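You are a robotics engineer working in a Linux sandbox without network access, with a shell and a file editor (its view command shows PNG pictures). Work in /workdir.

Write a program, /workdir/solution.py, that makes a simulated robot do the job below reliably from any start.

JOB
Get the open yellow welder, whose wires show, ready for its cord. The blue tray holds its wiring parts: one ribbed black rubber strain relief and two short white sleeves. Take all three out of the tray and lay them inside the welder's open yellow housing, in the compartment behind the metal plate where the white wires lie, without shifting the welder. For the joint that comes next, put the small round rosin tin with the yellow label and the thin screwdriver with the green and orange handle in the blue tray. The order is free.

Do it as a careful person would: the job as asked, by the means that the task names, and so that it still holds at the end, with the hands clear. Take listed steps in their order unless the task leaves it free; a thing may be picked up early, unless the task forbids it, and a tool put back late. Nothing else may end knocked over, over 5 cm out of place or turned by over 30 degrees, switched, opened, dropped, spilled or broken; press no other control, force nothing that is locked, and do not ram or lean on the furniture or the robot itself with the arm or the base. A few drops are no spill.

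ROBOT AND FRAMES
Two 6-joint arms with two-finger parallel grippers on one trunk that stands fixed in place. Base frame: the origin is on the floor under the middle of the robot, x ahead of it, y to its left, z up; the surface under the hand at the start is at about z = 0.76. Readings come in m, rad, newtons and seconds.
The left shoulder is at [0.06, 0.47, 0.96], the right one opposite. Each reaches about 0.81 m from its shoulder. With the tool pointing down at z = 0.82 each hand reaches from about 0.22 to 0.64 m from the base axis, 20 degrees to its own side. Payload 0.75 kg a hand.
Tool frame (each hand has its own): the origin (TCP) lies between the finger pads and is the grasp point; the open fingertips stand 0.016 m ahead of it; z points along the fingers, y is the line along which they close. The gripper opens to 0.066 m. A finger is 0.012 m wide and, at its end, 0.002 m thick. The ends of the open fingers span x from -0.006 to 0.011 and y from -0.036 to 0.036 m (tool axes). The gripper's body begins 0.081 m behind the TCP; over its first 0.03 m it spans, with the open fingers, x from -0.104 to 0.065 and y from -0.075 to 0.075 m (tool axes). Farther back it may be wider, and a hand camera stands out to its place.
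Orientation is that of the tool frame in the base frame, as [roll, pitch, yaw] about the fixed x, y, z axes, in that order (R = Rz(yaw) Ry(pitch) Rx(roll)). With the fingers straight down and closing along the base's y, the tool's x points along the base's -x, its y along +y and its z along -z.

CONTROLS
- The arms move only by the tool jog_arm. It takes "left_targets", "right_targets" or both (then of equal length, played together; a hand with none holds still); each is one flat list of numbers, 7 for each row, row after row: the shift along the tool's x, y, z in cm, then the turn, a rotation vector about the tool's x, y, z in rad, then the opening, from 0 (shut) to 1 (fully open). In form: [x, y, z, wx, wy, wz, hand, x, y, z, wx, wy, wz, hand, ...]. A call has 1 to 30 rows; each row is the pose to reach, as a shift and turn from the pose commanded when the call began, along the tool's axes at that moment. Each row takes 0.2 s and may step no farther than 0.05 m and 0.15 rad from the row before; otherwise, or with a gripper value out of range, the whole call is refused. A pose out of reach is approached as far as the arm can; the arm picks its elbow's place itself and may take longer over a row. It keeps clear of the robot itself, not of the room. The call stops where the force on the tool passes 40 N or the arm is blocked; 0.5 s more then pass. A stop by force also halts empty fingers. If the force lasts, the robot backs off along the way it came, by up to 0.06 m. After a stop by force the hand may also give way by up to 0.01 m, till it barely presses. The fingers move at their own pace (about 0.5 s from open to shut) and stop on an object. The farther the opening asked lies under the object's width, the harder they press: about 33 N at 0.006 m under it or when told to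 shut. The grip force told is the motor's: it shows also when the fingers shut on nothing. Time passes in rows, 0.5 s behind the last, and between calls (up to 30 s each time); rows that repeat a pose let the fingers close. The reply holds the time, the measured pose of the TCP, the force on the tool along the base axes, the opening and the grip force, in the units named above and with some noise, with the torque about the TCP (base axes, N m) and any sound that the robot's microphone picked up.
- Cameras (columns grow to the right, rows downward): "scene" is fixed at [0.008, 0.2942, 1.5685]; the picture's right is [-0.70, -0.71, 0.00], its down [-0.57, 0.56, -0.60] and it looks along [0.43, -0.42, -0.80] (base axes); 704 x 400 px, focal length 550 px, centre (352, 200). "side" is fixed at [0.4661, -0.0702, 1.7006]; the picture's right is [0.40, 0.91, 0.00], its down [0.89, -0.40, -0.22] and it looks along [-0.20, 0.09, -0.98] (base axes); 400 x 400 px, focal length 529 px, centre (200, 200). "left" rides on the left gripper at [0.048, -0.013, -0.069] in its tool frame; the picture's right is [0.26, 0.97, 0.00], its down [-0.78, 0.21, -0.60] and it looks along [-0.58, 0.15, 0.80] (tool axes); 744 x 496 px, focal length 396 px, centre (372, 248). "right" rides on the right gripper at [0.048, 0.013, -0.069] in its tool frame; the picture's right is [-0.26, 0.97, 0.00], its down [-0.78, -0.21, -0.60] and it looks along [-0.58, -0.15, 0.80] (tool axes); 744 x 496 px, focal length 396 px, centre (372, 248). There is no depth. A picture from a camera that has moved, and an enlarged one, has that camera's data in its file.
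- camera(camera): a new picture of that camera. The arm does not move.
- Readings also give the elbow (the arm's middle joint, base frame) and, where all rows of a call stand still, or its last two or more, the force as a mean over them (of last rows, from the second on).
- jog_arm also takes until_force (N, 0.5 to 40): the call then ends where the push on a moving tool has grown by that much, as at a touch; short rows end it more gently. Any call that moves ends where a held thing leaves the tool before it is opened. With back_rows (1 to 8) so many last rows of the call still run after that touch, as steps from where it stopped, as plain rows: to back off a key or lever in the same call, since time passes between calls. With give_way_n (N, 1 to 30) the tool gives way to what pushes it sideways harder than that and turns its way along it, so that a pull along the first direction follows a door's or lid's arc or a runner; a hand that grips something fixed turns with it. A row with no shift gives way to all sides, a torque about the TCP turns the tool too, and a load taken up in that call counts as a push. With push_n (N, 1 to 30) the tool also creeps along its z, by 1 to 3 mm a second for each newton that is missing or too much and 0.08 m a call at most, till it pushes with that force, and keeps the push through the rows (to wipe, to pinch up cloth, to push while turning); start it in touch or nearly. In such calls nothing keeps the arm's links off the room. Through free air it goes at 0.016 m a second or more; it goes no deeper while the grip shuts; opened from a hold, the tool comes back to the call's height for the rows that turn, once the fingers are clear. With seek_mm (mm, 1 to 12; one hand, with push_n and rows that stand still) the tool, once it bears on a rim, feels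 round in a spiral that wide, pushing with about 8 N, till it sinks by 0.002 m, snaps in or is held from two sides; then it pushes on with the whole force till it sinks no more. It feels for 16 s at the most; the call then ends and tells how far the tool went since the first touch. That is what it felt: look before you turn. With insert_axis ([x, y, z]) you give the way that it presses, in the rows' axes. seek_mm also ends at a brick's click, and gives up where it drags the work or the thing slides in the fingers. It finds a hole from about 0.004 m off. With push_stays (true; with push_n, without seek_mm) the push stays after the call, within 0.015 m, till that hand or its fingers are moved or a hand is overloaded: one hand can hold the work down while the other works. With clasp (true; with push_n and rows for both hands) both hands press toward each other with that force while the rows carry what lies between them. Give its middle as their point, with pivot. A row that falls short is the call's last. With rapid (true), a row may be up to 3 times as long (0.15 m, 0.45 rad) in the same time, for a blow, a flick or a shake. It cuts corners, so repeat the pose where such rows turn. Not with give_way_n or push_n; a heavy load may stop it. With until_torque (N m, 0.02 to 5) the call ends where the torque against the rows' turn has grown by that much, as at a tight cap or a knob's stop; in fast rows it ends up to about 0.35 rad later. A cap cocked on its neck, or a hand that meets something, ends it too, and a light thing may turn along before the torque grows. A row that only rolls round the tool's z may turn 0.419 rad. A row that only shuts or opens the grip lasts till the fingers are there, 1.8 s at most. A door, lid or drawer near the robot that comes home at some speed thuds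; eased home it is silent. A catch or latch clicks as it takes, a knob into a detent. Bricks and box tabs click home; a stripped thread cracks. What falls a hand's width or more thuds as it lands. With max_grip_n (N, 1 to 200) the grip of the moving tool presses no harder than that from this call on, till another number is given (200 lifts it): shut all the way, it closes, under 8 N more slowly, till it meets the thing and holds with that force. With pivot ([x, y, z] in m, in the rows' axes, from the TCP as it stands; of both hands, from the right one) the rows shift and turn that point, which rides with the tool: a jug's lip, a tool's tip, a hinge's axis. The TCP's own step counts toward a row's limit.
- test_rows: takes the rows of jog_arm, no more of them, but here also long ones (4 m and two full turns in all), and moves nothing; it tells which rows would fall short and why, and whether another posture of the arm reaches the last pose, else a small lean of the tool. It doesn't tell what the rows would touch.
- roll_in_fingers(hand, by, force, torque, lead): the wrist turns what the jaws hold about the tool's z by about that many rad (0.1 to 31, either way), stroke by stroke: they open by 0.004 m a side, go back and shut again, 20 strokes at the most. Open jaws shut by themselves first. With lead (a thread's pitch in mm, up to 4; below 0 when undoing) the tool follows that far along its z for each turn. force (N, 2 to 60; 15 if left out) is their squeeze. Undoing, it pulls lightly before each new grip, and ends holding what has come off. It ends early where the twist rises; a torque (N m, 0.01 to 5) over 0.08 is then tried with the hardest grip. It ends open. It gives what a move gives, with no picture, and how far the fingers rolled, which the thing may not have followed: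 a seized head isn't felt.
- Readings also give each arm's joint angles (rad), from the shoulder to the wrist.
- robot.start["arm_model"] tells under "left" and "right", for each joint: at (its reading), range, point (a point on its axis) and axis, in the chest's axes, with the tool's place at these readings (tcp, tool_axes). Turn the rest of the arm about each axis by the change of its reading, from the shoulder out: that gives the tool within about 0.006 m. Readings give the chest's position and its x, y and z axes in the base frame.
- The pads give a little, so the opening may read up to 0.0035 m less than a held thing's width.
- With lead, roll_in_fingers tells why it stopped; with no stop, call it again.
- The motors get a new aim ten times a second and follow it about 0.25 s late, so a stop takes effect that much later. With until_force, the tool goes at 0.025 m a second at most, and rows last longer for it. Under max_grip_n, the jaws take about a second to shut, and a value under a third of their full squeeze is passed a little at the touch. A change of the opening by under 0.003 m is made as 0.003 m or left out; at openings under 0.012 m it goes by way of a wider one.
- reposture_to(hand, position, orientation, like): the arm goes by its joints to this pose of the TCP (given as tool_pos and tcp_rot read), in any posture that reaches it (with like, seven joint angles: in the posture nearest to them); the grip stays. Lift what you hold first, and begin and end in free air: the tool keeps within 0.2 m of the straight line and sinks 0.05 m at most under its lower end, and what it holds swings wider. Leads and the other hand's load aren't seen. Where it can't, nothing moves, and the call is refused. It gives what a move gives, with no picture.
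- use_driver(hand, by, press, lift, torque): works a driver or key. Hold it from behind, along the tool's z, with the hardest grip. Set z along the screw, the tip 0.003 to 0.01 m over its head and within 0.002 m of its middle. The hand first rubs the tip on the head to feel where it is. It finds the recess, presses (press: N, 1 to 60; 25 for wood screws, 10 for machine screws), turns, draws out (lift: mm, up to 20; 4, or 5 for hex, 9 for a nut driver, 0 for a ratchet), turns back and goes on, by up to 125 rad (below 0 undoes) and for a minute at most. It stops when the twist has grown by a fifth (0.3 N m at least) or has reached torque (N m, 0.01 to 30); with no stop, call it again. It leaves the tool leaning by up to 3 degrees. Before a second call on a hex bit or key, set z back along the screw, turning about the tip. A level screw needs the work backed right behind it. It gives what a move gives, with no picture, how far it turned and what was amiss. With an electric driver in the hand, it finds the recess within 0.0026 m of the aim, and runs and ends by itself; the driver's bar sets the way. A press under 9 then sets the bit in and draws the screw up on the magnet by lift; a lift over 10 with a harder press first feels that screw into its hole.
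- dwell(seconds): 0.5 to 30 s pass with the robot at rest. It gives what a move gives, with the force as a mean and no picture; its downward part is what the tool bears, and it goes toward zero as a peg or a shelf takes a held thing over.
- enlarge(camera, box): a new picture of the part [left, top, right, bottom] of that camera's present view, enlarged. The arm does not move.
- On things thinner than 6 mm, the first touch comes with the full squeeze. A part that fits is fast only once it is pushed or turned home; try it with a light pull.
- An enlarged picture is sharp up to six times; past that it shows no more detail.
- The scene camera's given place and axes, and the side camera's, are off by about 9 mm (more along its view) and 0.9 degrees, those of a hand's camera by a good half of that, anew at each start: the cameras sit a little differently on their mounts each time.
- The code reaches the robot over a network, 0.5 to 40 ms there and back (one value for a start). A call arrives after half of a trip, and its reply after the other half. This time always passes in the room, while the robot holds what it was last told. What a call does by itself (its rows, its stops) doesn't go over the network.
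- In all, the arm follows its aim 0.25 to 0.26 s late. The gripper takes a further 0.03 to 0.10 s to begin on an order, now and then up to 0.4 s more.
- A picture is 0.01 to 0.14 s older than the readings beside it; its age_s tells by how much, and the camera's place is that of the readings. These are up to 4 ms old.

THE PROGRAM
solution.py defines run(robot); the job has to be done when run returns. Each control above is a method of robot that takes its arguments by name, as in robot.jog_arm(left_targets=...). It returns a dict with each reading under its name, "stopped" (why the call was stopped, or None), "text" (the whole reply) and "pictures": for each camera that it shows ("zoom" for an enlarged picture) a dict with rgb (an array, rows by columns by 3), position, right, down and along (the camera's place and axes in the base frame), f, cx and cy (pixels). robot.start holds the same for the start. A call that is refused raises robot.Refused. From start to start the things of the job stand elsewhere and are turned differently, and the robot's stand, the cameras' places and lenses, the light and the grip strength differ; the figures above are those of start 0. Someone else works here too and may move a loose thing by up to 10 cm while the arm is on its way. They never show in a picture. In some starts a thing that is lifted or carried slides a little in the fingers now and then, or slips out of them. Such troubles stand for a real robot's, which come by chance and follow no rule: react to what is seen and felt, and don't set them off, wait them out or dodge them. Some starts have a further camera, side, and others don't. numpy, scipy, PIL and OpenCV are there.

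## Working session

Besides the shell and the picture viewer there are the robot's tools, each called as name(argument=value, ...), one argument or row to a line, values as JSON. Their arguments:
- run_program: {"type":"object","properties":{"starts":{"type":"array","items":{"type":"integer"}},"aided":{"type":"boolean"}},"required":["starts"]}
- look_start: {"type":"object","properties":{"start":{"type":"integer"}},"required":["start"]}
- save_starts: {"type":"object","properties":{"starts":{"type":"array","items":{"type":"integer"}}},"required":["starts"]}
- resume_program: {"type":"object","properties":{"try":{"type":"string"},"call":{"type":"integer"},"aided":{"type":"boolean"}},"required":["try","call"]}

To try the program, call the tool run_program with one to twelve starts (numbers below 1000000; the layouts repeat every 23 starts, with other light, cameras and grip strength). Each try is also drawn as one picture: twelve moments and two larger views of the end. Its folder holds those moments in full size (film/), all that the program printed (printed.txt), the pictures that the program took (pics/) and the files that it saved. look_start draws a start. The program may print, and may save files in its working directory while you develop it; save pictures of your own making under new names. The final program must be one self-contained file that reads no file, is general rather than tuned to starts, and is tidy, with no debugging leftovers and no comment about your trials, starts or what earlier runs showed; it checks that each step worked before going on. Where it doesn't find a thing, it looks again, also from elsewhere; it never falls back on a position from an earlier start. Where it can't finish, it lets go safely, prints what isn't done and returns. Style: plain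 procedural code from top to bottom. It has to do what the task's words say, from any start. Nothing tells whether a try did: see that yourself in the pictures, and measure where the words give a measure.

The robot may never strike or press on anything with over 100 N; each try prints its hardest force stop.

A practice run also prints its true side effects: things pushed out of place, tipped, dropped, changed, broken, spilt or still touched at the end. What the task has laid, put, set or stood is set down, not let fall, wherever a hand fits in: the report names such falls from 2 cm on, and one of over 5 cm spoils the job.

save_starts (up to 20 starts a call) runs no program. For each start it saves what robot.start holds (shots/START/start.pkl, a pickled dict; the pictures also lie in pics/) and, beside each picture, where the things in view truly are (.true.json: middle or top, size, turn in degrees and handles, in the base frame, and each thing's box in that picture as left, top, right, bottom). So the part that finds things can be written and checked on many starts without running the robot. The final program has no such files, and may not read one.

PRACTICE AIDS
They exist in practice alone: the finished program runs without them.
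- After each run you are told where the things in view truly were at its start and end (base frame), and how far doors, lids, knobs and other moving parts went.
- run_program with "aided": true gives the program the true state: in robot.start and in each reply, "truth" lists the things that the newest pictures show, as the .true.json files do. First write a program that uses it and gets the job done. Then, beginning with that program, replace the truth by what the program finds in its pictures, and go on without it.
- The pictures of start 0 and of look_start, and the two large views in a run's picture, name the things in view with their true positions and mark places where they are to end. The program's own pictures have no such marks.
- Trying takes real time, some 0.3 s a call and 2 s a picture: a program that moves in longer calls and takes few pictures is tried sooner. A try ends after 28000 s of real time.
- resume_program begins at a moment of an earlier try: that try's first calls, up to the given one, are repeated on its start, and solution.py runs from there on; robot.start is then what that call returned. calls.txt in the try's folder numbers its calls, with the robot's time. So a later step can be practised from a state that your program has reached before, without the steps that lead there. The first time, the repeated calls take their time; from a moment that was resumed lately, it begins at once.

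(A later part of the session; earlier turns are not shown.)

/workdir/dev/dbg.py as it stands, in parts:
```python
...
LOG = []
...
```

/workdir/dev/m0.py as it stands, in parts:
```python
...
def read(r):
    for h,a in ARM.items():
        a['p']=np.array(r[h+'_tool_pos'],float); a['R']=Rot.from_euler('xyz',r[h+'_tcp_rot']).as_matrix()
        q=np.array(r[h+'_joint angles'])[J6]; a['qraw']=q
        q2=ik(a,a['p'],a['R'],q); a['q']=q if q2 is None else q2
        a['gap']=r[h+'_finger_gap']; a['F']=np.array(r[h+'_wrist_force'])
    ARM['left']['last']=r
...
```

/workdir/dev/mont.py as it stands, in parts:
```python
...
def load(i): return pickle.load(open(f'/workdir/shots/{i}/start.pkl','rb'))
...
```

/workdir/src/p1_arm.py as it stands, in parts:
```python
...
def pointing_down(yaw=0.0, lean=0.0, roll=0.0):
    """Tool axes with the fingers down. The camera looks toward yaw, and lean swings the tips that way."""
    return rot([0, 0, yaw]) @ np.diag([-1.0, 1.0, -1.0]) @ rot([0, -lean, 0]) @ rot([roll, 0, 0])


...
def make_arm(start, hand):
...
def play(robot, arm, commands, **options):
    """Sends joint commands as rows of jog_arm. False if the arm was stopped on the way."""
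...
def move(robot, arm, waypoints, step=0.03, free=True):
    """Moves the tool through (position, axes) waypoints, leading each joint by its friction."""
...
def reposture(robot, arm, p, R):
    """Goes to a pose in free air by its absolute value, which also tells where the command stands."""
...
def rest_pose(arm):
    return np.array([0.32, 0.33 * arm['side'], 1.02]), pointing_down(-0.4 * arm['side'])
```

```bash
cd /workdir && ls . src dev runs && cat src/p1_arm.py
```

```text
.:
dev
pics
runs
shots
solution.py
src
start0
view

dev:
Z.npy
align.py
align2.py
align3.py
dbg.py
e1.py
e2.py
e3.py
e4.py
e5.py
kin.py
lib0.py
lib1.py
m0.py
mont.py
plot.py
sfm.py
sweep.py

runs:
003_start2
004_start2
005_start2
006_start2
007_start2
008_start1
008_start2
008_start5
008_start7

src:
p1_arm.py
p2_calib.py
"""Lays the wiring parts in the open welder, then the rosin tin and the screwdriver in the tray.

Lengths are in metres. Both arms first calibrate themselves with their own cameras; after that all
poses are in one frame, in which the table top lies at z = TABLE.
"""
import cv2
import numpy as np
from scipy.spatial.transform import Rotation

TABLE = 0.76
JOINTS = [0, 1, 3, 4, 5, 6]     # the readings hold a seventh, unused entry
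FULL_GAP = 0.066
TIP = 0.016                     # fingertips ahead of the TCP
UP = np.array([0.0, 0.0, 1.0])


# ---------------------------------------------------------------- geometry

def rot(vector):
    return cv2.Rodrigues(np.asarray(vector, float))[0]


def rotvec(matrix):
    return Rotation.from_matrix(matrix).as_rotvec()


def unit(vector):
    return np.asarray(vector, float) / np.linalg.norm(vector)


def heading(yaw):
    return np.array([np.cos(yaw), np.sin(yaw), 0.0])


def wrap(angle, period=2 * np.pi):
    return (angle + period / 2) % period - period / 2


def pointing_down(yaw=0.0, lean=0.0, roll=0.0):
    """Tool axes with the fingers down. The camera looks toward yaw, and lean swings the tips that way."""
    return rot([0, 0, yaw]) @ np.diag([-1.0, 1.0, -1.0]) @ rot([0, -lean, 0]) @ rot([roll, 0, 0])


# ---------------------------------------------------------------- kinematics

def forward(arm, q):
    """Position, axes and Jacobian of the tool at the joint angles q."""
    turn, shift, points, axes = np.eye(3), np.zeros(3), [], []
    for point, axis, angle in zip(arm['points'], arm['axes'], q - arm['at']):
        points.append(turn @ point + shift)
        axes.append(turn @ axis)
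        step = rot(axis * angle)
        shift = shift + turn @ (point - step @ point)
        turn = turn @ step
    p, axes = turn @ arm['tcp'] + shift, np.array(axes)
    return p, turn @ arm['tool'], np.vstack([np.cross(axes, p - np.array(points)).T, axes.T])


def inverse(arm, p, R, seed):
    """Joint angles near seed that put the tool at p, R; None if there are none."""
    q = np.array(seed, float)
    for _ in range(30):
        p_now, R_now, J = forward(arm, q)
        error = np.r_[p - p_now, rotvec(R @ R_now.T)]
        if np.abs(error).max() < 2e-6:
            return q
        step = np.linalg.solve(J.T @ J + 1e-6 * np.eye(6), J.T @ error)
        q = np.clip(q + step * min(1.0, 0.4 / np.abs(step).max()), *arm['range'].T)
    return None


def posture(arm, p, R):
    """Joint angles for a pose with the elbow up and every joint clear of its limits, or None."""
    shoulder, wrist = arm['points'][1], p - R[:, 2] * arm['hand_length']
    if not 0.25 < np.linalg.norm(wrist - shoulder) < arm['reach']:
        return None
    seed = np.array([0.0, 0.6, 1.2, 0.0, 1.3, 0.0])
    bearing = np.arctan2(*(wrist - shoulder)[1::-1])
    seed[0] = bearing * arm['axes'][0, 2]
    _, R_seed, J = forward(arm, seed)
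    twist = (R_seed.T @ R)[:2, :2]
    seed[5] = np.arctan2(twist[1, 0] - twist[0, 1], np.trace(twist)) * (J[3:, 5] @ R_seed[:, 2])
    q = inverse(arm, p, R, seed)
    if q is None or abs(q[3]) > 1.4 or not 0.3 < q[4] < 1.9 or abs(q[5]) > 2.85:
        return None
    return q


def make_arm(start, hand):
    model, picture = start['arm_model'][hand], start['pictures'][hand]
    chest = np.array([0.0, 0.0, start['chest position'][2]])
    points = np.array(model['point'])[JOINTS] + chest
    p = np.array(start[hand + '_tool_pos'])
    R = Rotation.from_euler('xyz', start[hand + '_tcp_rot']).as_matrix()
    arm = {
        'hand': hand, 'side': 1 if hand == 'left' else -1, 'points': points,
        'axes': np.array([unit(axis) for axis in np.array(model['axis'])[JOINTS]]),
        'at': np.array(model['at'])[JOINTS], 'range': np.array(model['range'])[JOINTS],
        'tcp': np.array(model['tcp']) + chest,
        'tool': Rotation.from_matrix(np.array(model['tool_axes']).T).as_matrix(),
        'eye': R.T @ (picture['position'] - p), 'eye_axes': R.T @ picture_axes(picture),
        'offsets': np.zeros(6), 'mount': np.zeros(6), 'gap_asked': FULL_GAP,
        # Friction holds a moving joint behind its command by sag + or - slack. Both are tracked.
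        'band': np.array([[0, 2.5], [-13, 19], [2, 8], [0, 4], [-3, 4.5], [0, 4.5]]) * 1e-3,
        'band_cov': np.array([np.diag(np.square(s)) for s in
                              [[2, 1], [8, 6], [6, 3], [3, 1.5], [4, 2], [3, 1.5]]]) * 1e-6,
    }
    arm['hand_length'] = np.linalg.norm(arm['tcp'] - points[4])
    arm['reach'] = 0.978 * (np.linalg.norm(points[2] - points[1]) + np.linalg.norm(points[4] - points[2]))
    take_readings(arm, start)
    arm['command'] = arm['motors'].copy()
    return arm


def picture_axes(picture):
    return Rotation.from_matrix(np.c_[picture['right'], picture['down'], picture['along']]).as_matrix()


def take_readings(arm, reply):
    hand = arm['hand']
    coarse = np.array(reply[hand + '_joint angles'])[JOINTS]
    fine = inverse(arm, np.array(reply[hand + '_tool_pos']),
                   Rotation.from_euler('xyz', reply[hand + '_tcp_rot']).as_matrix(), coarse)
    arm['motors'] = coarse if fine is None else fine
    arm['p'], arm['R'], _ = forward(arm, arm['motors'] + arm['offsets'])
    arm['gap'] = reply[hand + '_finger_gap']


# ---------------------------------------------------------------- motion

def play(robot, arm, commands, **options):
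    """Sends joint commands as rows of jog_arm. False if the arm was stopped on the way."""
    commands = list(commands)
    while commands:
        p0, R0, _ = forward(arm, arm['command'])
        rows, last, p_last, R_last = [], arm['command'], p0, R0
        while commands and len(rows) < 30 * 7:
            for parts in range(1, 50):
                q = last + (commands[0] - last) / parts
                p, R, _ = forward(arm, q)
                if np.linalg.norm(p - p_last) < 0.045 and np.linalg.norm(rotvec(R_last.T @ R)) < 0.14:
                    break
            if parts == 1:
                commands.pop(0)
            rows += [*(100 * R0.T @ (p - p0)), *rotvec(R0.T @ R), np.clip(arm['gap_asked'] / FULL_GAP, 0, 1)]
            last, p_last, R_last = q, p, R
        reply = robot.jog_arm(**{arm['hand'] + '_targets': [float(x) for x in rows]}, **options)
        take_readings(arm, reply)
        if reply['stopped'] or 'out of reach' in reply['text']:
            arm['command'] = arm['motors'] + arm['band'][:, 0]
            return False
        arm['command'] = last
    return True


def learn_friction(arm, directions, travel):
    """Kalman update of each joint's sag and slack from where it came to rest."""
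    for band, cov, way, lag in zip(arm['band'], arm['band_cov'], directions, arm['command'] - arm['motors']):
        cov[0, 0] += 0.0012 ** 2 + (0.012 * min(travel, 0.4)) ** 2
        if way:
            h = np.array([1.0, way])
            gain = cov @ h / (h @ cov @ h + 0.001 ** 2 + (0.01 * min(travel, 0.3)) ** 2)
            band += gain * np.clip(lag - h @ band, -0.015, 0.015)
            band[1] = max(band[1], 0.001)
            cov -= np.outer(gain, h @ cov)


def joint_path(arm, waypoints, step):
    """True joint angles along straight lines through the waypoints, or None if one is out of reach."""
    path, p0, R0 = [arm['motors'] + arm['offsets']], arm['p'], arm['R']
    for p, R in waypoints:
        q0, q1 = path[-1], posture(arm, p, R)
        if q1 is None:
            q1 = inverse(arm, p, R, q0)
            if q1 is None or q1[2] < 0.2:
                return None
        count = int(max(1, np.ceil(np.linalg.norm(p - p0) / step), np.ceil(np.abs(q1 - q0).max() / 0.11)))
        for share in np.arange(1, count + 1) / count:
            blend = q0 + (q1 - q0) * share
            q = inverse(arm, p0 + (p - p0) * share, forward(arm, blend)[1], blend)
            path.append(blend if q is None or q[2] < 0.2 else q)
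        p0, R0 = p, R
    return path


def move(robot, arm, waypoints, step=0.03, free=True):
    """Moves the tool through (position, axes) waypoints, leading each joint by its friction."""
    path = joint_path(arm, waypoints, step)
    if path is None:
        return False
    lead, commands = arm['command'] - arm['motors'], []
    directions = np.zeros(6)
    for before, after in zip(path, path[1:]):
        turning = np.abs(after - before) > 0.0007
        directions = np.where(turning, np.sign(after - before), directions)
        needed = np.where(turning, arm['band'][:, 0] + directions * arm['band'][:, 1], lead)
        if np.abs(needed - lead).max() > 0.008 and (not commands or step < 0.015):
            commands.append(before - arm['offsets'] + lead + 0.85 * (needed - lead))
        lead = needed
        commands.append(after - arm['offsets'] + lead)
    if np.abs(path[-1] - path[-2]).max() > 0.02:
        commands.append(commands[-1])
    arrived = play(robot, arm, commands)
    if arrived and free:
        learn_friction(arm, directions, np.abs(path[-1] - path[0]).max())
    return arrived


def settle(robot, arm, p, R, tolerance=0.0012, tries=4):
    """Corrects the pose in free air until the fingertips are within the tolerance."""
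    for _ in range(tries):
        if np.linalg.norm(arm['p'] + TIP * arm['R'][:, 2] - p - TIP * R[:, 2]) < tolerance:
            break
        if not move(robot, arm, [(p, R)], step=0.012):
            return False
    return True


def set_gap(robot, arm, gap, **options):
    arm['gap_asked'] = gap
    return play(robot, arm, [arm['command']] * 3, **options)


def reposture(robot, arm, p, R):
    """Goes to a pose in free air by its absolute value, which also tells where the command stands."""
    q = posture(arm, p, R) - arm['offsets']
    p_read, R_read, _ = forward(arm, q)
    reply = robot.reposture_to(hand=arm['hand'], position=p_read.tolist(),
                               orientation=Rotation.from_matrix(R_read).as_euler('xyz').tolist(),
                               like=np.insert(q, 2, 0.0).tolist())
    take_readings(arm, reply)
    arm['command'] = q


def rest_pose(arm):
    return np.array([0.32, 0.33 * arm['side'], 1.02]), pointing_down(-0.4 * arm['side'])
```

```bash
cd /workdir && cat src/p2_calib.py && cat dev/dbg.py && cat dev/e5.py
```

```text
# ---------------------------------------------------------------- pictures

def eye_pose(arm, q, mount):
    """Place and axes of a hand's camera, and their derivative (turn, shift) by joints and mount."""
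    p, R, J = forward(arm, q)
    place = p + R @ (arm['eye'] + mount[:3])
    by_joints = np.vstack([J[3:], J[:3] + np.cross(J[3:].T, place - p).T])
    by_mount = np.block([[np.zeros((3, 3)), R], [R, np.zeros((3, 3))]])
    return place, R @ rot(mount[3:]) @ arm['eye_axes'], by_joints, by_mount


def finger_points(gap, lengths):
    """Corners of both fingers' sections at these lengths back from the tips: [finger, length, corner, xyz]."""
    back = np.asarray(lengths, float)[:, None]
    wide = np.array([-1, -1, 1, 1]) * (0.006 + 0.36 * np.minimum(back, 0.066))
    across = gap / 2 + np.where([0, 1, 1, 0], 0.002 + 0.44 * np.minimum(back, 0.054), 0.09 * back)
    return np.array([np.stack([wide, side * across, TIP - back + 0 * wide], -1) for side in (-1, 1)])


def update_view(view):
    """Sets a hand picture's camera pose and its mask of pixels that the fingers leave free."""
    arm = view['arm']
    q = view['motors'] + arm['offsets']
    view['place'], view['axes'], _, _ = eye_pose(arm, q, arm['mount'])
    view['p'], view['R'], _ = forward(arm, q)
    free = np.full(view['rgb'].shape[:2], 255, np.uint8)
    for finger in finger_points(view['gap'], [0.0, 0.054, 0.066]):
        outline = project(view, view['p'] + finger.reshape(-1, 3) @ view['R'].T)
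        cv2.fillConvexPoly(free, cv2.convexHull(outline.round().astype(np.int32)), 0)
    margin = 9 if arm['mount'].any() else 41
    view['free'] = cv2.erode(free, np.ones((margin, margin), np.uint8))
    return view


def snap(robot, arm):
    picture = robot.camera(camera=arm['hand'])['pictures'][arm['hand']]
    R = picture_axes(picture) @ arm['eye_axes'].T
    motors = inverse(arm, picture['position'] - R @ arm['eye'], R, arm['motors'])
    K = np.array([[picture['f'], 0, picture['cx'] - 0.5], [0, picture['f'], picture['cy'] - 0.5], [0, 0, 1]])
    return update_view({'arm': arm, 'rgb': picture['rgb'], 'K': K, 'gap': arm['gap'],
                        'motors': arm['motors'] if motors is None else motors})


def project(view, points):
    seen = (np.asarray(points) - view['place']) @ view['axes'] @ view['K'].T
    return seen[..., :2] / np.maximum(seen[..., 2:], 1e-3)


def unproject(view, pixels, z):
    """Where the rays through these pixels meet the level z."""
    pixels = np.asarray(pixels, float)
    rays = np.concatenate([pixels, np.ones_like(pixels[..., :1])], -1) @ (view['axes'] @ np.linalg.inv(view['K'])).T
    return view['place'] + rays * (z - view['place'][2]) / np.minimum(rays[..., 2:], -1e-3)


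def from_above(view, image, corner, cell, shape, z):
    """The image as a map of the level z, with rows along x and columns along y, and its mask of seen cells."""
    origin = np.r_[corner[:2], z] - view['place']
    H = view['K'] @ view['axes'].T @ np.c_[[0, cell, 0], [cell, 0, 0], origin]
    flags = cv2.WARP_INVERSE_MAP
    seen = cv2.warpPerspective(view['free'], H, shape[::-1], flags=flags | cv2.INTER_NEAREST) > 0
    seen &= H[2, 0] * np.arange(shape[1]) + H[2, 1] * np.arange(shape[0])[:, None] + H[2, 2] > 0.02
    return cv2.warpPerspective(image, H, shape[::-1], flags=flags | cv2.INTER_LINEAR), seen


def viewing_pose(arm, target, distance, yaw, outward=0.0, sideways=0.0):
    """Tool pose that shows the target ahead of the fingers, leaning outward as far as the reach needs."""
    sight = arm['eye_axes'] @ unit([0.0, -0.3, 1.0])
    away = unit((target - arm['points'][1]) * [1, 1, 0])
    for lean in np.arange(outward, 0.9, 0.09):
        R = rot(np.cross(away, UP) * lean + away * sideways) @ pointing_down(yaw)
        p = target - R @ (arm['eye'] + distance * sight)
        if posture(arm, p, R) is not None:
            return p, R
    return None


# ---------------------------------------------------------------- self-calibration

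def table_features(view):
    """SIFT features of the picture as seen from above: places on the table, pixels, descriptors."""
    cell, z = 0.0007, TABLE + 0.01
    corner = unproject(view, [view['K'][0, 2], 170], z)[:2] - 0.315
    grey = cv2.GaussianBlur(cv2.cvtColor(view['rgb'], cv2.COLOR_RGB2GRAY).astype(np.float32), (0, 0), 0.7)
    above, seen = from_above(view, 255 * (grey / 255) ** 0.65, corner, cell, (900, 900), z)
    above, sift = above.astype(np.uint8), cv2.SIFT_create(nfeatures=2500, contrastThreshold=0.01)
    found = sift.detect(above, cv2.erode(seen.astype(np.uint8), np.ones((13, 13), np.uint8)))
    spots = list({spot.pt: spot for spot in found if spot.size < 14}.values())
    for spot in spots:
        spot.angle = 0
    spots, descriptors = sift.compute(above, spots)
    places = np.array([[*(corner + cell * np.array(spot.pt[::-1])), z] for spot in spots]).reshape(-1, 3)
    return places, project(view, places), descriptors


def feature_tracks(views):
    """Features that several pictures share, as arrays: picture number, point number, pixel."""
    features = [table_features(view) for view in views]
    parent = {}

    def root(key):
        while parent.setdefault(key, key) != key:
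            key = parent[key]
        return key

    for i, (places_i, pixels_i, looks_i) in enumerate(features):
        for j, (places_j, pixels_j, looks_j) in enumerate(features[:i]):
            if min(len(places_i), len(places_j)) < 20:
                continue
            near = np.abs(places_i[:, None, 0] - places_j[:, 0]) < 0.06
            near &= np.abs(places_i[:, None, 1] - places_j[:, 1]) < 0.06
            pairs = cv2.BFMatcher().knnMatch(looks_i, looks_j, 2, mask=near.astype(np.uint8))
            pairs = np.array([(m[0].queryIdx, m[0].trainIdx) for m in pairs
                              if len(m) == 2 and m[0].distance < 0.75 * m[1].distance])
            if len(pairs) < 15:
                continue
            _, agree = cv2.findEssentialMat(pixels_i[pairs[:, 0]], pixels_j[pairs[:, 1]], views[i]['K'],
                                            cv2.RANSAC, 0.999, 1.2)
            if agree is not None and agree.sum() >= 12:
                for a, b in pairs[agree[:, 0] > 0]:
                    parent[root((i, a))] = root((j, b))
    groups = {}
    for key in list(parent):
        groups.setdefault(root(key), []).append(key)
    tracks = [group for group in groups.values() if len({i for i, _ in group}) == len(group)]
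    sightings = [(i, n, *features[i][1][k]) for n, track in enumerate(tracks) for i, k in track]
    sightings = np.array(sightings).reshape(-1, 4)
    return sightings[:, 0].astype(int), sightings[:, 1].astype(int), sightings[:, 2:]


def sum_by(index, values, count):
    total = np.zeros((count,) + values.shape[1:])
    np.add.at(total, index, values)
    return total


def calibrate(arms, views):
    """Bundle adjustment of both arms' joint offsets and camera mounts. True if it rests on enough points."""
    which, point, pixels = feature_tracks(views)
    if len(which) < 100:
        return False
    n, count = len(views), point.max() + 1
    places = np.array([unproject(views[i], pixel, TABLE + 0.01) for i, pixel in zip(which, pixels)])
    X = sum_by(point, places, count) / np.bincount(point)[:, None]
    K = np.array([view['K'] for view in views])[which]
    # Unknowns: offsets and mount of each arm, the table's height, each picture's rounding of the joints.
    spread = np.r_[np.tile([0.01, 0.015, 0.015, 0.04, 0.04, 0.08] + [0.004] * 3 + [0.007] * 3, 2),
                   0.002, [0.0005] * 6 * n]
    x = np.zeros(len(spread))
    for round_ in range(36):
        G, eyes, axes = np.zeros((n, 6, len(x))), np.zeros((n, 3)), np.zeros((n, 3, 3))
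        for i, view in enumerate(views):
            a, own = 12 * (view['arm'] is arms[1]), slice(25 + 6 * i, 31 + 6 * i)
            eyes[i], axes[i], by_joints, by_mount = eye_pose(view['arm'], view['motors'] + x[a:a + 6] + x[own],
                                                             x[a + 6:a + 12])
            G[i, :, a:a + 6], G[i, :, a + 6:a + 12], G[i, :, own], G[i, 5, 24] = by_joints, by_mount, by_joints, 1
        rays = X[point] - eyes[which] - x[24] * UP
        P = np.einsum('nij,nkj->nik', K, axes[which])
        seen = np.einsum('nij,nj->ni', P, rays)
        miss = seen[:, :2] / seen[:, 2:] - pixels
        by_point = (P[:, :2] - (miss + pixels)[:, :, None] * P[:, 2:]) / seen[:, 2:, None]
        by_eye = np.concatenate([np.cross(by_point, rays[:, None]), -by_point], 2)
        weight = 4 / (1 + (miss ** 2).sum(1) / max(0.6, 25 * 0.75 ** round_) ** 2)
        H_point = sum_by(point, np.einsum('n,nai,naj->nij', weight, by_point, by_point), count) + 1e3 * np.eye(3)
        g_point = sum_by(point, np.einsum('n,nai,na->ni', weight, by_point, miss), count)
        if round_ >= 12:
            # Most points lie on the table top: those close to it are drawn onto it.
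            height, width = X[:, 2] - TABLE, max(0.001, 0.006 * 0.85 ** (round_ - 12))
            pull = 1 / width ** 2 / (1 + (height / width) ** 2) ** 2
            H_point[:, 2, 2] += pull
            g_point[:, 2] += pull * height
        H_eye = sum_by(which, np.einsum('n,nai,naj->nij', weight, by_eye, by_eye), n)
        g_eye = sum_by(which, np.einsum('n,nai,na->ni', weight, by_eye, miss), n).ravel()
        cross = np.zeros((count, n, 6, 3))
        cross[point, which] = np.einsum('n,nai,naj->nij', weight, by_eye, by_point)
        cross, inverted = cross.reshape(count, 6 * n, 3), np.linalg.inv(H_point)
        reduced = -np.tensordot(cross @ inverted, cross, ([0, 2], [0, 2]))
        for i in range(n):
            reduced[6 * i:6 * i + 6, 6 * i:6 * i + 6] += H_eye[i]
        G = G.reshape(6 * n, -1)
        gradient = G.T @ (g_eye - np.einsum('pij,pj->i', cross @ inverted, g_point)) + x / spread ** 2
        change = -np.linalg.solve(G.T @ reduced @ G + np.diag(spread ** -2.0), gradient)
        X -= np.einsum('pij,pj->pi', inverted, g_point + np.einsum('pij,i->pj', cross, G @ change))
        x += change
    for a, arm in zip((0, 12), arms):
        arm['offsets'], arm['mount'] = x[a:a + 6].copy(), x[a + 6:a + 12].copy()
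        arm['points'], arm['tcp'] = arm['points'] + x[24] * UP, arm['tcp'] + x[24] * UP
        arm['p'], arm['R'], _ = forward(arm, arm['motors'] + arm['offsets'])
    for view in views:
        update_view(view)
    good = np.bincount(which, np.linalg.norm(miss, axis=1) < 1.2, minlength=n)
    DEBUG.update(x=x, good=good, X=X, miss=miss, cov=np.linalg.inv(G.T @ reduced @ G + np.diag(spread ** -2.0)))
    return all(sum(g >= 15 for g, view in zip(good, views) if view['arm'] is arm) >= 5 for arm in arms)


def survey(robot, arm, turn=0.0):
    """Pictures of the table from many wrist postures, for the calibration and for finding the things."""
    views = []
    for x, y, distance, yaw, outward, sideways in [
            (0.42, 0.22, 0.36, 55, -15, 0), (0.44, 0.12, 0.25, 30, 10, 22), (0.42, 0.05, 0.36, -10, -10, -10),
            (0.46, 0.07, 0.22, -25, 25, -5), (0.41, 0.10, 0.22, -60, -12, 15), (0.46, 0.00, 0.30, -85, 5, -22),
            (0.43, 0.07, 0.23, -120, 20, 15), (0.44, 0.16, 0.33, -150, -15, 0)]:
        side = arm['side']
        pose = viewing_pose(arm, np.array([x, side * y, TABLE]), distance, side * np.radians(yaw) + turn,
                            np.radians(outward), side * np.radians(sideways))
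        if pose is not None and move(robot, arm, [pose], step=0.04):
            views.append(snap(robot, arm))
    move(robot, arm, [rest_pose(arm)], step=0.04)
    return views


import pickle, time, traceback
np.set_printoptions(precision=4, suppress=True, linewidth=220)
DEBUG = {}
LOG = []
class Spy:
    def __init__(s, robot):
        s.r = robot; s.start = robot.start; s.Refused = robot.Refused; s.truth = robot.start.get('truth'); LOG.append(('start', {}, robot.start))
    def __getattr__(s, name):
        f = getattr(s.r, name)
        def call(**kw):
            out = f(**kw); LOG.append((name, kw, out))
            if 'truth' in out: s.truth = out['truth']
            if name == 'jog_arm':
                extra = [x for x in out['text'].split('\n') if not x.startswith(('left_', 'right_', 'chest', 'time', 'left joints', 'right joints'))]
                if out['stopped'] or extra: print('!! call', len(LOG) - 1, out['stopped'], extra)
            return out
        return call
def true_thing(robot, name, k=0):
    return [x for x in robot.truth if x['name'] == name][k]
_run = run
def run(robot):
    try: _run(Spy(robot))
    except Exception: traceback.print_exc()
    finally: pickle.dump((LOG, DEBUG), open('log.pkl', 'wb'))
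def run(robot):
    arms=[make_arm(robot.start,h) for h in ('left','right')]
    for a in arms: reposture(robot,a,*rest_pose(a))
    views=[]
    for a in arms: views+=survey(robot,a)
    t=time.process_time(); ok=calibrate(arms,views); x=DEBUG['x']
    print(ok,len(views),DEBUG['good'],round(time.process_time()-t,1)); print((x[:12]*1e3).round(1),(x[12:25]*1e3).round(1))
    DEBUG['views']=views; DEBUG['arms']=arms
    rng=np.random.default_rng(0)
    tray=np.array(true_thing(robot,'parts tray')['centre'])
    for a in arms:
        E=[]
        for k in range(4):
            p=tray+[0,0.0,0.06]+rng.uniform(-1,1,3)*[0.03,0.02,0.01]; R=pointing_down(-a['side']*rng.uniform(0,1.5),rng.uniform(0.2,0.4))
            move(robot,a,[(p+[0,0,0.04],R),(p,R)]); e=[np.linalg.norm(a['p']-p)]
            for i in range(3): move(robot,a,[(p,R)],step=0.012); e.append(np.linalg.norm(a['p']-p))
            p=p-[0,0,0.015]; move(robot,a,[(p,R)],step=0.006); e.append(np.linalg.norm(a['p']-p))
            E.append(e)
            if k<2: DEBUG.setdefault('close',[]).append(snap(robot,a))
        print(str((np.array(E)*1e3).round(1)).replace('\n',''),(a['band'].T*1e3).round().tolist())
        move(robot,a,[(a['p']+[0,0,0.1],a['R']),rest_pose(a)])
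```

```bash
cd /workdir && cat > dev/load.py <<'EOF'
import pickle, sys, numpy as np
np.set_printoptions(precision=4, suppress=True, linewidth=220)
def ns(parts=('p1_arm','p2_calib')):
    g={'DEBUG':{}}
    for p in parts: exec(compile(open(f'/workdir/src/{p}.py').read(),p,'exec'),g)
    return g
def log(run): return pickle.load(open(f'/workdir/runs/{run}/log.pkl','rb'))
EOF
python3 - <<'EOF'
import sys; sys.path.insert(0,'dev')
from load import *
globals().update(ns())
L,D=log('008_start5')
for i,(n,kw,r) in enumerate(L):
    if n=='jog_arm' and r['stopped']:
        print(i,r['stopped']); print(r['text'][:1500]); print(np.array(kw['right_targets']).reshape(-1,7))
        for j in (i-2,i-1): print(L[j][0], L[j][2].get('right_wrist_force'), L[j][2].get('right_joint angles'), L[j][2].get('right_tool_pos'))
        break
EOF
```

```text
67 stopped in row 2 (right hand): the force on the tool passed its limit at 40 N (the readings are from after the stop); the commanded pose is now the measured one
time: 110.6
left_tool_pos: [0.3228, 0.3239, 1.0231]
left_tcp_rot: [-3.136, 0.038, 2.754]
left_wrist_force: [3.2, -1.5, 3.2]
left_torque: [0.14, 0.28, -0.04]
left_finger_gap: 0.0661
left_grasp_force: 0.0
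left_joint angles: [0.506, -0.208, 0.0, 1.923, 0.0, 1.388, 0.119]
left_elbow: [0.0569, 0.4721, 1.266]
right_tool_pos: [0.4109, 0.0674, 0.8344]
right_tcp_rot: [-3.124, 0.286, -2.079]
right_wrist_force: [-15.9, -23.4, -3.5]
right_torque: [0.3, -0.34, -0.01]
right_finger_gap: 0.0661
right_grasp_force: 0.0
right_joint angles: [0.991, 1.03, 0.0, 0.667, 0.002, 1.159, -0.07]
right_elbow: [0.2171, -0.229, 1.0641]
right joints allow a turn about the tool's z of: [3.142, -2.967]
chest position: [-0.0, 0.0, 0.9598]
chest axes: [[1.0, 0.0, 0.0], [0.0, 1.0, 0.0], [0.0, 0.0, 1.0]]
stops so far: 1, the hardest at 40 N
stopped in row 2 (right hand): the force on the tool passed its limit at 40 N (the readings are from after the stop); the commanded pose is now the measured one
[[-1.2036  0.1084 -2.237   0.0047 -0.0396 -0.0007  1.    ]
 [-1.1969  0.1775 -2.579   0.008  -0.0426 -0.0019  1.    ]]
camera None None None
jog_arm [4.0, 7.7, 5.1] [0.991, 1.031, 0.0, 0.648, 0.002, 1.169, -0.072] [0.4118, 0.0692, 0.8392]
```

```bash
cd /workdir && cat >> dev/load.py <<'EOF'
def replay(g,L):
    """yield (i, hand, list of joint commands, motors after, reply)"""
    arms={h:g['make_arm'](L[0][2],h) for h in ('left','right')}
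    from scipy.spatial.transform import Rotation
    out=[]
    for i,(n,kw,r) in enumerate(L):
        if n=='reposture_to':
            a=arms[kw['hand']]; a['command']=np.array(kw['like'])[g['JOINTS']]; g['take_readings'](a,r)
        if n=='jog_arm':
            for h,a in arms.items():
                if h+'_targets' not in kw: continue
                p0,R0,_=g['forward'](a,a['command']); q=a['command']; Q=[]; m0=a['motors'].copy(); c0=a['command'].copy()
                for row in np.array(kw[h+'_targets']).reshape(-1,7):
                    q2=g['inverse'](a,p0+R0@row[:3]/100,R0@g['rot'](row[3:6]),q); q=q if q2 is None else q2; Q.append(q)
                g['take_readings'](a,r); a['command']=a['motors'].copy() if r['stopped'] else q
                out.append(dict(i=i,hand=h,Q=np.array(Q),c0=c0,m0=m0,m=a['motors'].copy(),r=r))
    return out
EOF
python3 - <<'EOF'
import sys; sys.path.insert(0,'dev')
from load import *
g=ns()
L,D=log('008_start2')
for e in replay(g,L):
    if e['hand']=='left' and e['i']>36:
        print(e['i'],len(e['Q']),'dcmd',((e['Q'][-1]-e['c0'])*1e3).round().astype(int),'dmot',((e['m']-e['m0'])*1e3).round().astype(int),'lag',((e['Q'][-1]-e['m'])*1e3).round().astype(int), 'F',e['r']['left_wrist_force'], round(e['m'][2],2))
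EOF
```

```text
37 15 dcmd [ 652  819 -320 -446 -567 1226] dmot [ 642  789 -311 -436 -575 1216] lag [  8   0  -6 -10   2  12] F [1.9, -3.1, 5.8] 1.61
38 2 dcmd [  4   2 -20  -9   1  10] dmot [  6   7 -13  -9   4  12] lag [  6  -4 -12 -10  -1  10] F [-5.4, 15.5, 2.5] 1.6
39 2 dcmd [ -6 -40  19  -2   0   2] dmot [ 0  1  5 -7  2  6] lag [ -1 -44   2  -5  -3   6] F [7.2, -17.8, -6.5] 1.6
40 1 dcmd [ -1  -4   2  12  -4 -12] dmot [-1 -1  2  8 -1 -5] lag [  0 -47   3  -1  -6  -2] F [4.3, -11.1, -6.8] 1.6
41 4 dcmd [  0  67   8 -23 -35  30] dmot [  1  24   6 -20 -30  25] lag [ -1  -5   4  -5 -11   2] F [1.2, -3.6, 5.3] 1.61
43 15 dcmd [ -144  -160   184   317  -289 -1125] dmot [ -143  -161   189   313  -296 -1121] lag [-2 -4 -1 -1 -5 -1] F [2.1, -2.6, 5.8] 1.8
44 2 dcmd [ -1   1 -17  10  11 -13] dmot [ 0  1 -5  0 10 -1] lag [ -4  -4 -13   9  -3 -13] F [-7.4, 10.3, 3.6] 1.79
45 2 dcmd [ -2   1  14   5 -14  -5] dmot [ -1   1   0   8  -6 -12] lag [ -4  -5   1   6 -11  -6] F [-0.5, -1.0, 4.6] 1.79
46 2 dcmd [ -1 -41   0  -8  -1  12] dmot [ -3  -3   2  -4 -11   7] lag [ -1 -43  -1   2  -1  -1] F [8.2, -14.9, -5.9] 1.8
47 4 dcmd [  6  72   9  -8 -33  10] dmot [  4  33   5  -8 -24  10] lag [ 1 -4  3  2 -9 -1] F [1.2, -2.3, 6.1] 1.8
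49 13 dcmd [ 125  111 -284 -242  413  993] dmot [ 123  111 -280 -236  405  991] lag [ 3 -5 -1 -4 -1  1] F [2.3, -3.4, 5.1] 1.52
50 2 dcmd [  1 -42 -16  -4  12   2] dmot [ 0  1 -7 -5 11 -1] lag [  3 -48 -10  -4   0   4] F [-0.6, 2.9, -9.0] 1.51
51 2 dcmd [ 1 -3 17 -1 -9  4] dmot [ 2 -6 11 -4 -7  9] lag [  3 -44  -3  -1  -1  -2] F [10.2, -17.9, -4.0] 1.52
52 2 dcmd [ -6  43 -17   8   8 -11] dmot [-4  2 -4  8  0 -8] lag [  0  -4 -17  -1   6  -6] F [-7.4, 15.6, 1.2] 1.52
53 4 dcmd [  7  27  21 -19 -36  27] dmot [  3  27   2 -13 -27  17] lag [ 4 -4  2 -7 -4  4] F [1.6, -3.4, 5.5] 1.52
54 9 dcmd [ -17 -183  284  125 -177 -456] dmot [  -9 -180  280  121 -174 -451] lag [-3 -8  7 -3 -6  0] F [2.4, -3.5, 6.2] 1.8
55 2 dcmd [ -2 -43   5   7  -3 -10] dmot [-1 -8  8  0 -2 -2] lag [ -5 -42   3   5  -7  -9] F [7.8, -16.1, -5.7] 1.81
56 2 dcmd [ -2  45 -15   3  -2  -1] dmot [-5  3  1 10 -9 -8] lag [ -1   0 -13  -2   0  -2] F [-4.9, 6.8, 3.5] 1.81
57 1 dcmd [  7   1  -2 -10  10  12] dmot [ 3  5 -1 -9  7  8] lag [  2  -4 -14  -3   3   1] F [-6.5, 14.9, 2.2] 1.81
58 4 dcmd [  0  28  22 -12 -45  15] dmot [  2  25  12 -20 -39  24] lag [ 0 -1 -4  5 -3 -8] F [1.0, -0.7, 6.1] 1.82
59 16 dcmd [-620 -691   88  289  761 -779] dmot [-622 -667  103  288  749 -787] lag [  1 -26 -19   6   9   0] F [0.8, -1.0, -8.6] 1.93
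```

```bash
cd /workdir && python3 - <<'EOF'
import sys; sys.path.insert(0,'dev')
from load import *
g=ns()
L,D=log('008_start2')
E=[]
for e in replay(g,L):
    h=e['hand']; c=np.array(e['r'][h+'_joint angles'])[g['JOINTS']]
    E.append(e['m']-c)
    if h=='left' and 42<e['i']<59: print(e['i'],((e['Q'][-1]-c)*1e3).round().astype(int), ((e['m']-c)*1e3).round().astype(int), e['r']['left_tcp_rot'], e['r']['left_tool_pos'])
E=np.array(E); print(E.mean(0)*1e3,E.std(0)*1e3)
for e in replay(g,L)[-12:-4]: print(e['r']['left_tcp_rot'], e['r']['left_tool_pos'], e['r']['left_joint angles'])
EOF
```

```text
43 [-2 -2 -2  1 -4 -5] [ 0  2 -1  2  0 -4] [3.112, 0.387, 2.258] [0.339, 0.0648, 0.8334]
44 [ -3  -3 -14   9  -3 -12] [ 1  1 -1  0  0  0] [3.11, 0.381, 2.257] [0.3389, 0.065, 0.8337]
45 [ -3  -4   0   3 -12  -4] [ 1  1 -1 -3 -1  2] [3.113, 0.384, 2.253] [0.3391, 0.0643, 0.8332]
46 [ -2 -43  -1   2  -1  -2] [ 0  0 -1  0  0 -1] [3.115, 0.396, 2.26] [0.3415, 0.0639, 0.8347]
47 [ 0 -4  3  0 -7  1] [-1  1  0 -2  2  2] [3.113, 0.382, 2.257] [0.3391, 0.0646, 0.8184]
49 [ 3 -5 -2 -3  1  1] [ 0  0 -1  1  1  0] [3.122, 0.343, 3.023] [0.3337, 0.0397, 0.8339]
50 [  4 -47 -11  -6   0   4] [ 1  1 -2 -2  0  0] [3.115, 0.346, 3.021] [0.3348, 0.0398, 0.8356]
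51 [  2 -45  -4   0   1  -4] [ 0  0 -1  1  2 -2] [3.119, 0.349, 3.025] [0.3336, 0.0407, 0.8359]
52 [ -1  -3 -14  -1   4  -6] [-1  1  3  0 -3 -1] [3.121, 0.344, 3.026] [0.3345, 0.0406, 0.8355]
53 [ 3 -3  0 -6 -2  3] [-1  0 -2  1  2 -1] [3.12, 0.347, 3.023] [0.3343, 0.0388, 0.8225]
54 [-2 -7  6 -4 -5  1] [ 2  1  0 -2  0  1] [3.119, 0.286, 2.625] [0.2956, 0.0732, 0.8303]
55 [ -4 -43   2   5  -7 -10] [ 1  0 -2  0  0 -1] [3.12, 0.288, 2.623] [0.2951, 0.0746, 0.8319]
56 [ -2   0 -13   1  -1  -4] [-1  0  0  3 -1 -2] [3.128, 0.286, 2.627] [0.2959, 0.0745, 0.8302]
57 [  4  -3 -15  -2   4   1] [ 1  1 -1  1  2  0] [3.117, 0.281, 2.625] [0.2951, 0.0758, 0.8279]
58 [-1 -1 -5  4 -2 -6] [ 0  1 -1 -1  2  2] [3.117, 0.286, 2.625] [0.2946, 0.0758, 0.8149]
[ 0.0703  0.0381 -0.1929 -0.0864  0.2118  0.2268] [0.6837 0.9451 1.4643 1.2676 1.1985 1.3614]
[3.137, 0.019, 2.679] [0.3227, 0.3319, 1.0223] [0.489, -0.209, 0.0, 1.927, -0.007, 1.405, 0.026]
[3.137, 0.019, 2.679] [0.3227, 0.3319, 1.0223] [0.489, -0.209, 0.0, 1.927, -0.007, 1.405, 0.026]
[3.137, 0.019, 2.679] [0.3227, 0.3319, 1.0223] [0.489, -0.209, 0.0, 1.927, -0.007, 1.405, 0.026]
[3.137, 0.019, 2.679] [0.3227, 0.3319, 1.0223] [0.489, -0.209, 0.0, 1.927, -0.007, 1.405, 0.026]
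[3.137, 0.019, 2.679] [0.3227, 0.3319, 1.0223] [0.489, -0.209, 0.0, 1.927, -0.007, 1.405, 0.026]
[3.137, 0.019, 2.679] [0.3227, 0.3319, 1.0223] [0.489, -0.209, 0.0, 1.927, -0.007, 1.405, 0.026]
[3.137, 0.019, 2.679] [0.3227, 0.3319, 1.0223] [0.489, -0.209, 0.0, 1.927, -0.007, 1.405, 0.026]
[3.137, 0.019, 2.679] [0.3227, 0.3319, 1.0224] [0.489, -0.209, 0.0, 1.927, -0.007, 1.405, 0.026]
```

```bash
cd /workdir && wc -l dev/e[1-4].py && cat dev/e1.py | head -40; cat dev/e2.py | head -40; ls runs/003_start2 runs/004_start2 runs/006_start2
```

```text
  18 dev/e1.py
  21 dev/e2.py
  17 dev/e3.py
  18 dev/e4.py
  74 total
def run(robot):
    note('start',robot.start)
    st=robot.start
    print(st.keys()); print(str(st['truth'])[:300])
    pic=st['pictures']['scene']
    for name,half in [('open welder',90),('parts tray',55),('rosin tin lid',35),('small screwdriver',50)]:
        u=project(pic,thing(name,st)['centre'])
        r=robot.enlarge(camera='scene',box=[int(u[0]-half),int(u[1]-half*0.6),int(u[0]+half),int(u[1]+half*0.6)])
        note('zoom',r)
        print(r.keys(),{k:(v if k!='rgb' else v.shape) for k,v in r['pictures']['zoom'].items()})
    w=np.array(thing('open welder',st)['centre'])
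    g=w+[0.027,-0.05,0]
    r=move(robot,'right',[0.35,-0.3,1.0],down())
    print(r['text'])
    for p,R in [(g+[-0.06,0,0.14],down(0,0)),(g+[-0.06,0,0.14],down(0,0)),(g+[-0.02,0,0.07],down(0,0)),(g+[-0.02,0,0.07],down(0,0)),(g+[-0.0,0,0.07],down(0,30)),(g+[-0.0,0,0.07],down(0,-30)),(g+[-0.0,0,0.07],down(-50,0)),(g+[-0.13,0,0.05],down(0,0)),(g+[-0.11,0.127,0.05],down(0,0))]:
        move(robot,'left',p,R)
        note('cam',robot.camera(camera='left'))
    dump()
def run(robot):
    note('start',robot.start); init_cmd(robot.start)
    dwell(robot,1); dwell(robot,5)
    cmove(robot,'right',[0.35,-0.3,1.0],down(),quiet=True)
    c=np.array([0.38,0.06,0.87])
    rng=np.random.default_rng(0)
    cmove(robot,'left',c,down(),quiet=True)
    for s in (0.5,1,2,5,10): dwell(robot,s)
    for ax in range(3):
        e=np.eye(3)[ax]
        for k in [3,6,9,12,15,18,21,18,15,12,9,6,3,0,-3,-6,-9,-12]:
            cmove(robot,'left',c+e*k/1000,down(),tag='ax%d'%ax,quiet=True)
        cmove(robot,'left',c,down(),quiet=True)
    for i in range(25):
        cmove(robot,'left',c+rng.uniform(-1,1,3)*[0.06,0.08,0.03],down(rng.uniform(-60,60),rng.uniform(-10,10),rng.uniform(-10,10)),tag='rnd',quiet=True)
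        dwell(robot,1)
    cmove(robot,'left',c,down(),quiet=True)
    for p in (10,20,30,40):
        w=Rot.from_matrix(down().T@down(0,p)).as_rotvec()
        print(p,robot.test_rows(left_targets=[0,0,0,*map(float,w),1])['text'])
    dump()
runs/003_start2:
calls.txt
film
film.png
log.pkl
pics
printed.txt
solution.py

runs/004_start2:
calls.txt
film
film.png
log.pkl
pics
printed.txt
solution.py

runs/006_start2:
calls.txt
film
film.png
pics
printed.txt
solution.py
```

```bash
cd /workdir && python3 - <<'EOF'
s=open('dev/dbg.py').read()
s=s.replace("""                extra = [x for x in out['text'].split('\\n') if not x.startswith(('left_', 'right_', 'chest', 'time', 'left joints', 'right joints'))]
                if out['stopped'] or extra: print('!! call', len(LOG) - 1, out['stopped'], extra)""","""                extra = [x[:110] for x in out['text'].split('\\n') if not x.startswith(('left_', 'right_', 'chest', 'time', 'left joints', 'right joints', 'stops so far'))]
                if extra: print('!! call', len(LOG) - 1, extra)""")
open('dev/dbg.py','w').write(s)
EOF
cat > dev/e6.py <<'EOF'
def run(robot):
    a=make_arm(robot.start,'left')
    reposture(robot,a,*rest_pose(a))
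    p=np.array([0.38,0.06,0.86]); R=pointing_down(-0.6,0.3)
    move(robot,a,[(p+[0,0,0.04],R),(p,R)])
    base=a['command'].copy(); m0=a['motors'].copy()
    def go(d,rows=1):
        c0=a['command']; c=base+np.array(d)*1e-3
        play(robot,a,[c0+(c-c0)*(k+1)/rows for k in range(rows)])
        return ((a['motors']-m0)*1e3)
    print('lag',((base-m0)*1e3).round())
    print('null',[go(np.zeros(6)).round().astype(int).tolist() for k in range(4)])
    seq=[2,4,6,8,10,12,14,16,18,20,18,16,14,12,10,8,6,4,2,0,-2,-4,-6,-8,0]
    print(seq)
    for j in (5,3,4,0,2):
        out=np.array([go(np.eye(6)[j]*s*(2 if j==2 else 1)) for s in seq])
        print(j,out[:,j].round().astype(int).tolist(),'others range',np.ptp(out,axis=0).round().astype(int).tolist())
    for rows in (1,1,4,4):
        print(rows,[go(np.eye(6)[1]*s,rows).round().astype(int).tolist() for s in (-40,0)])
EOF
cat src/p1_arm.py src/p2_calib.py dev/e6.py dev/dbg.py > solution.py
```

```text
(no output)
```

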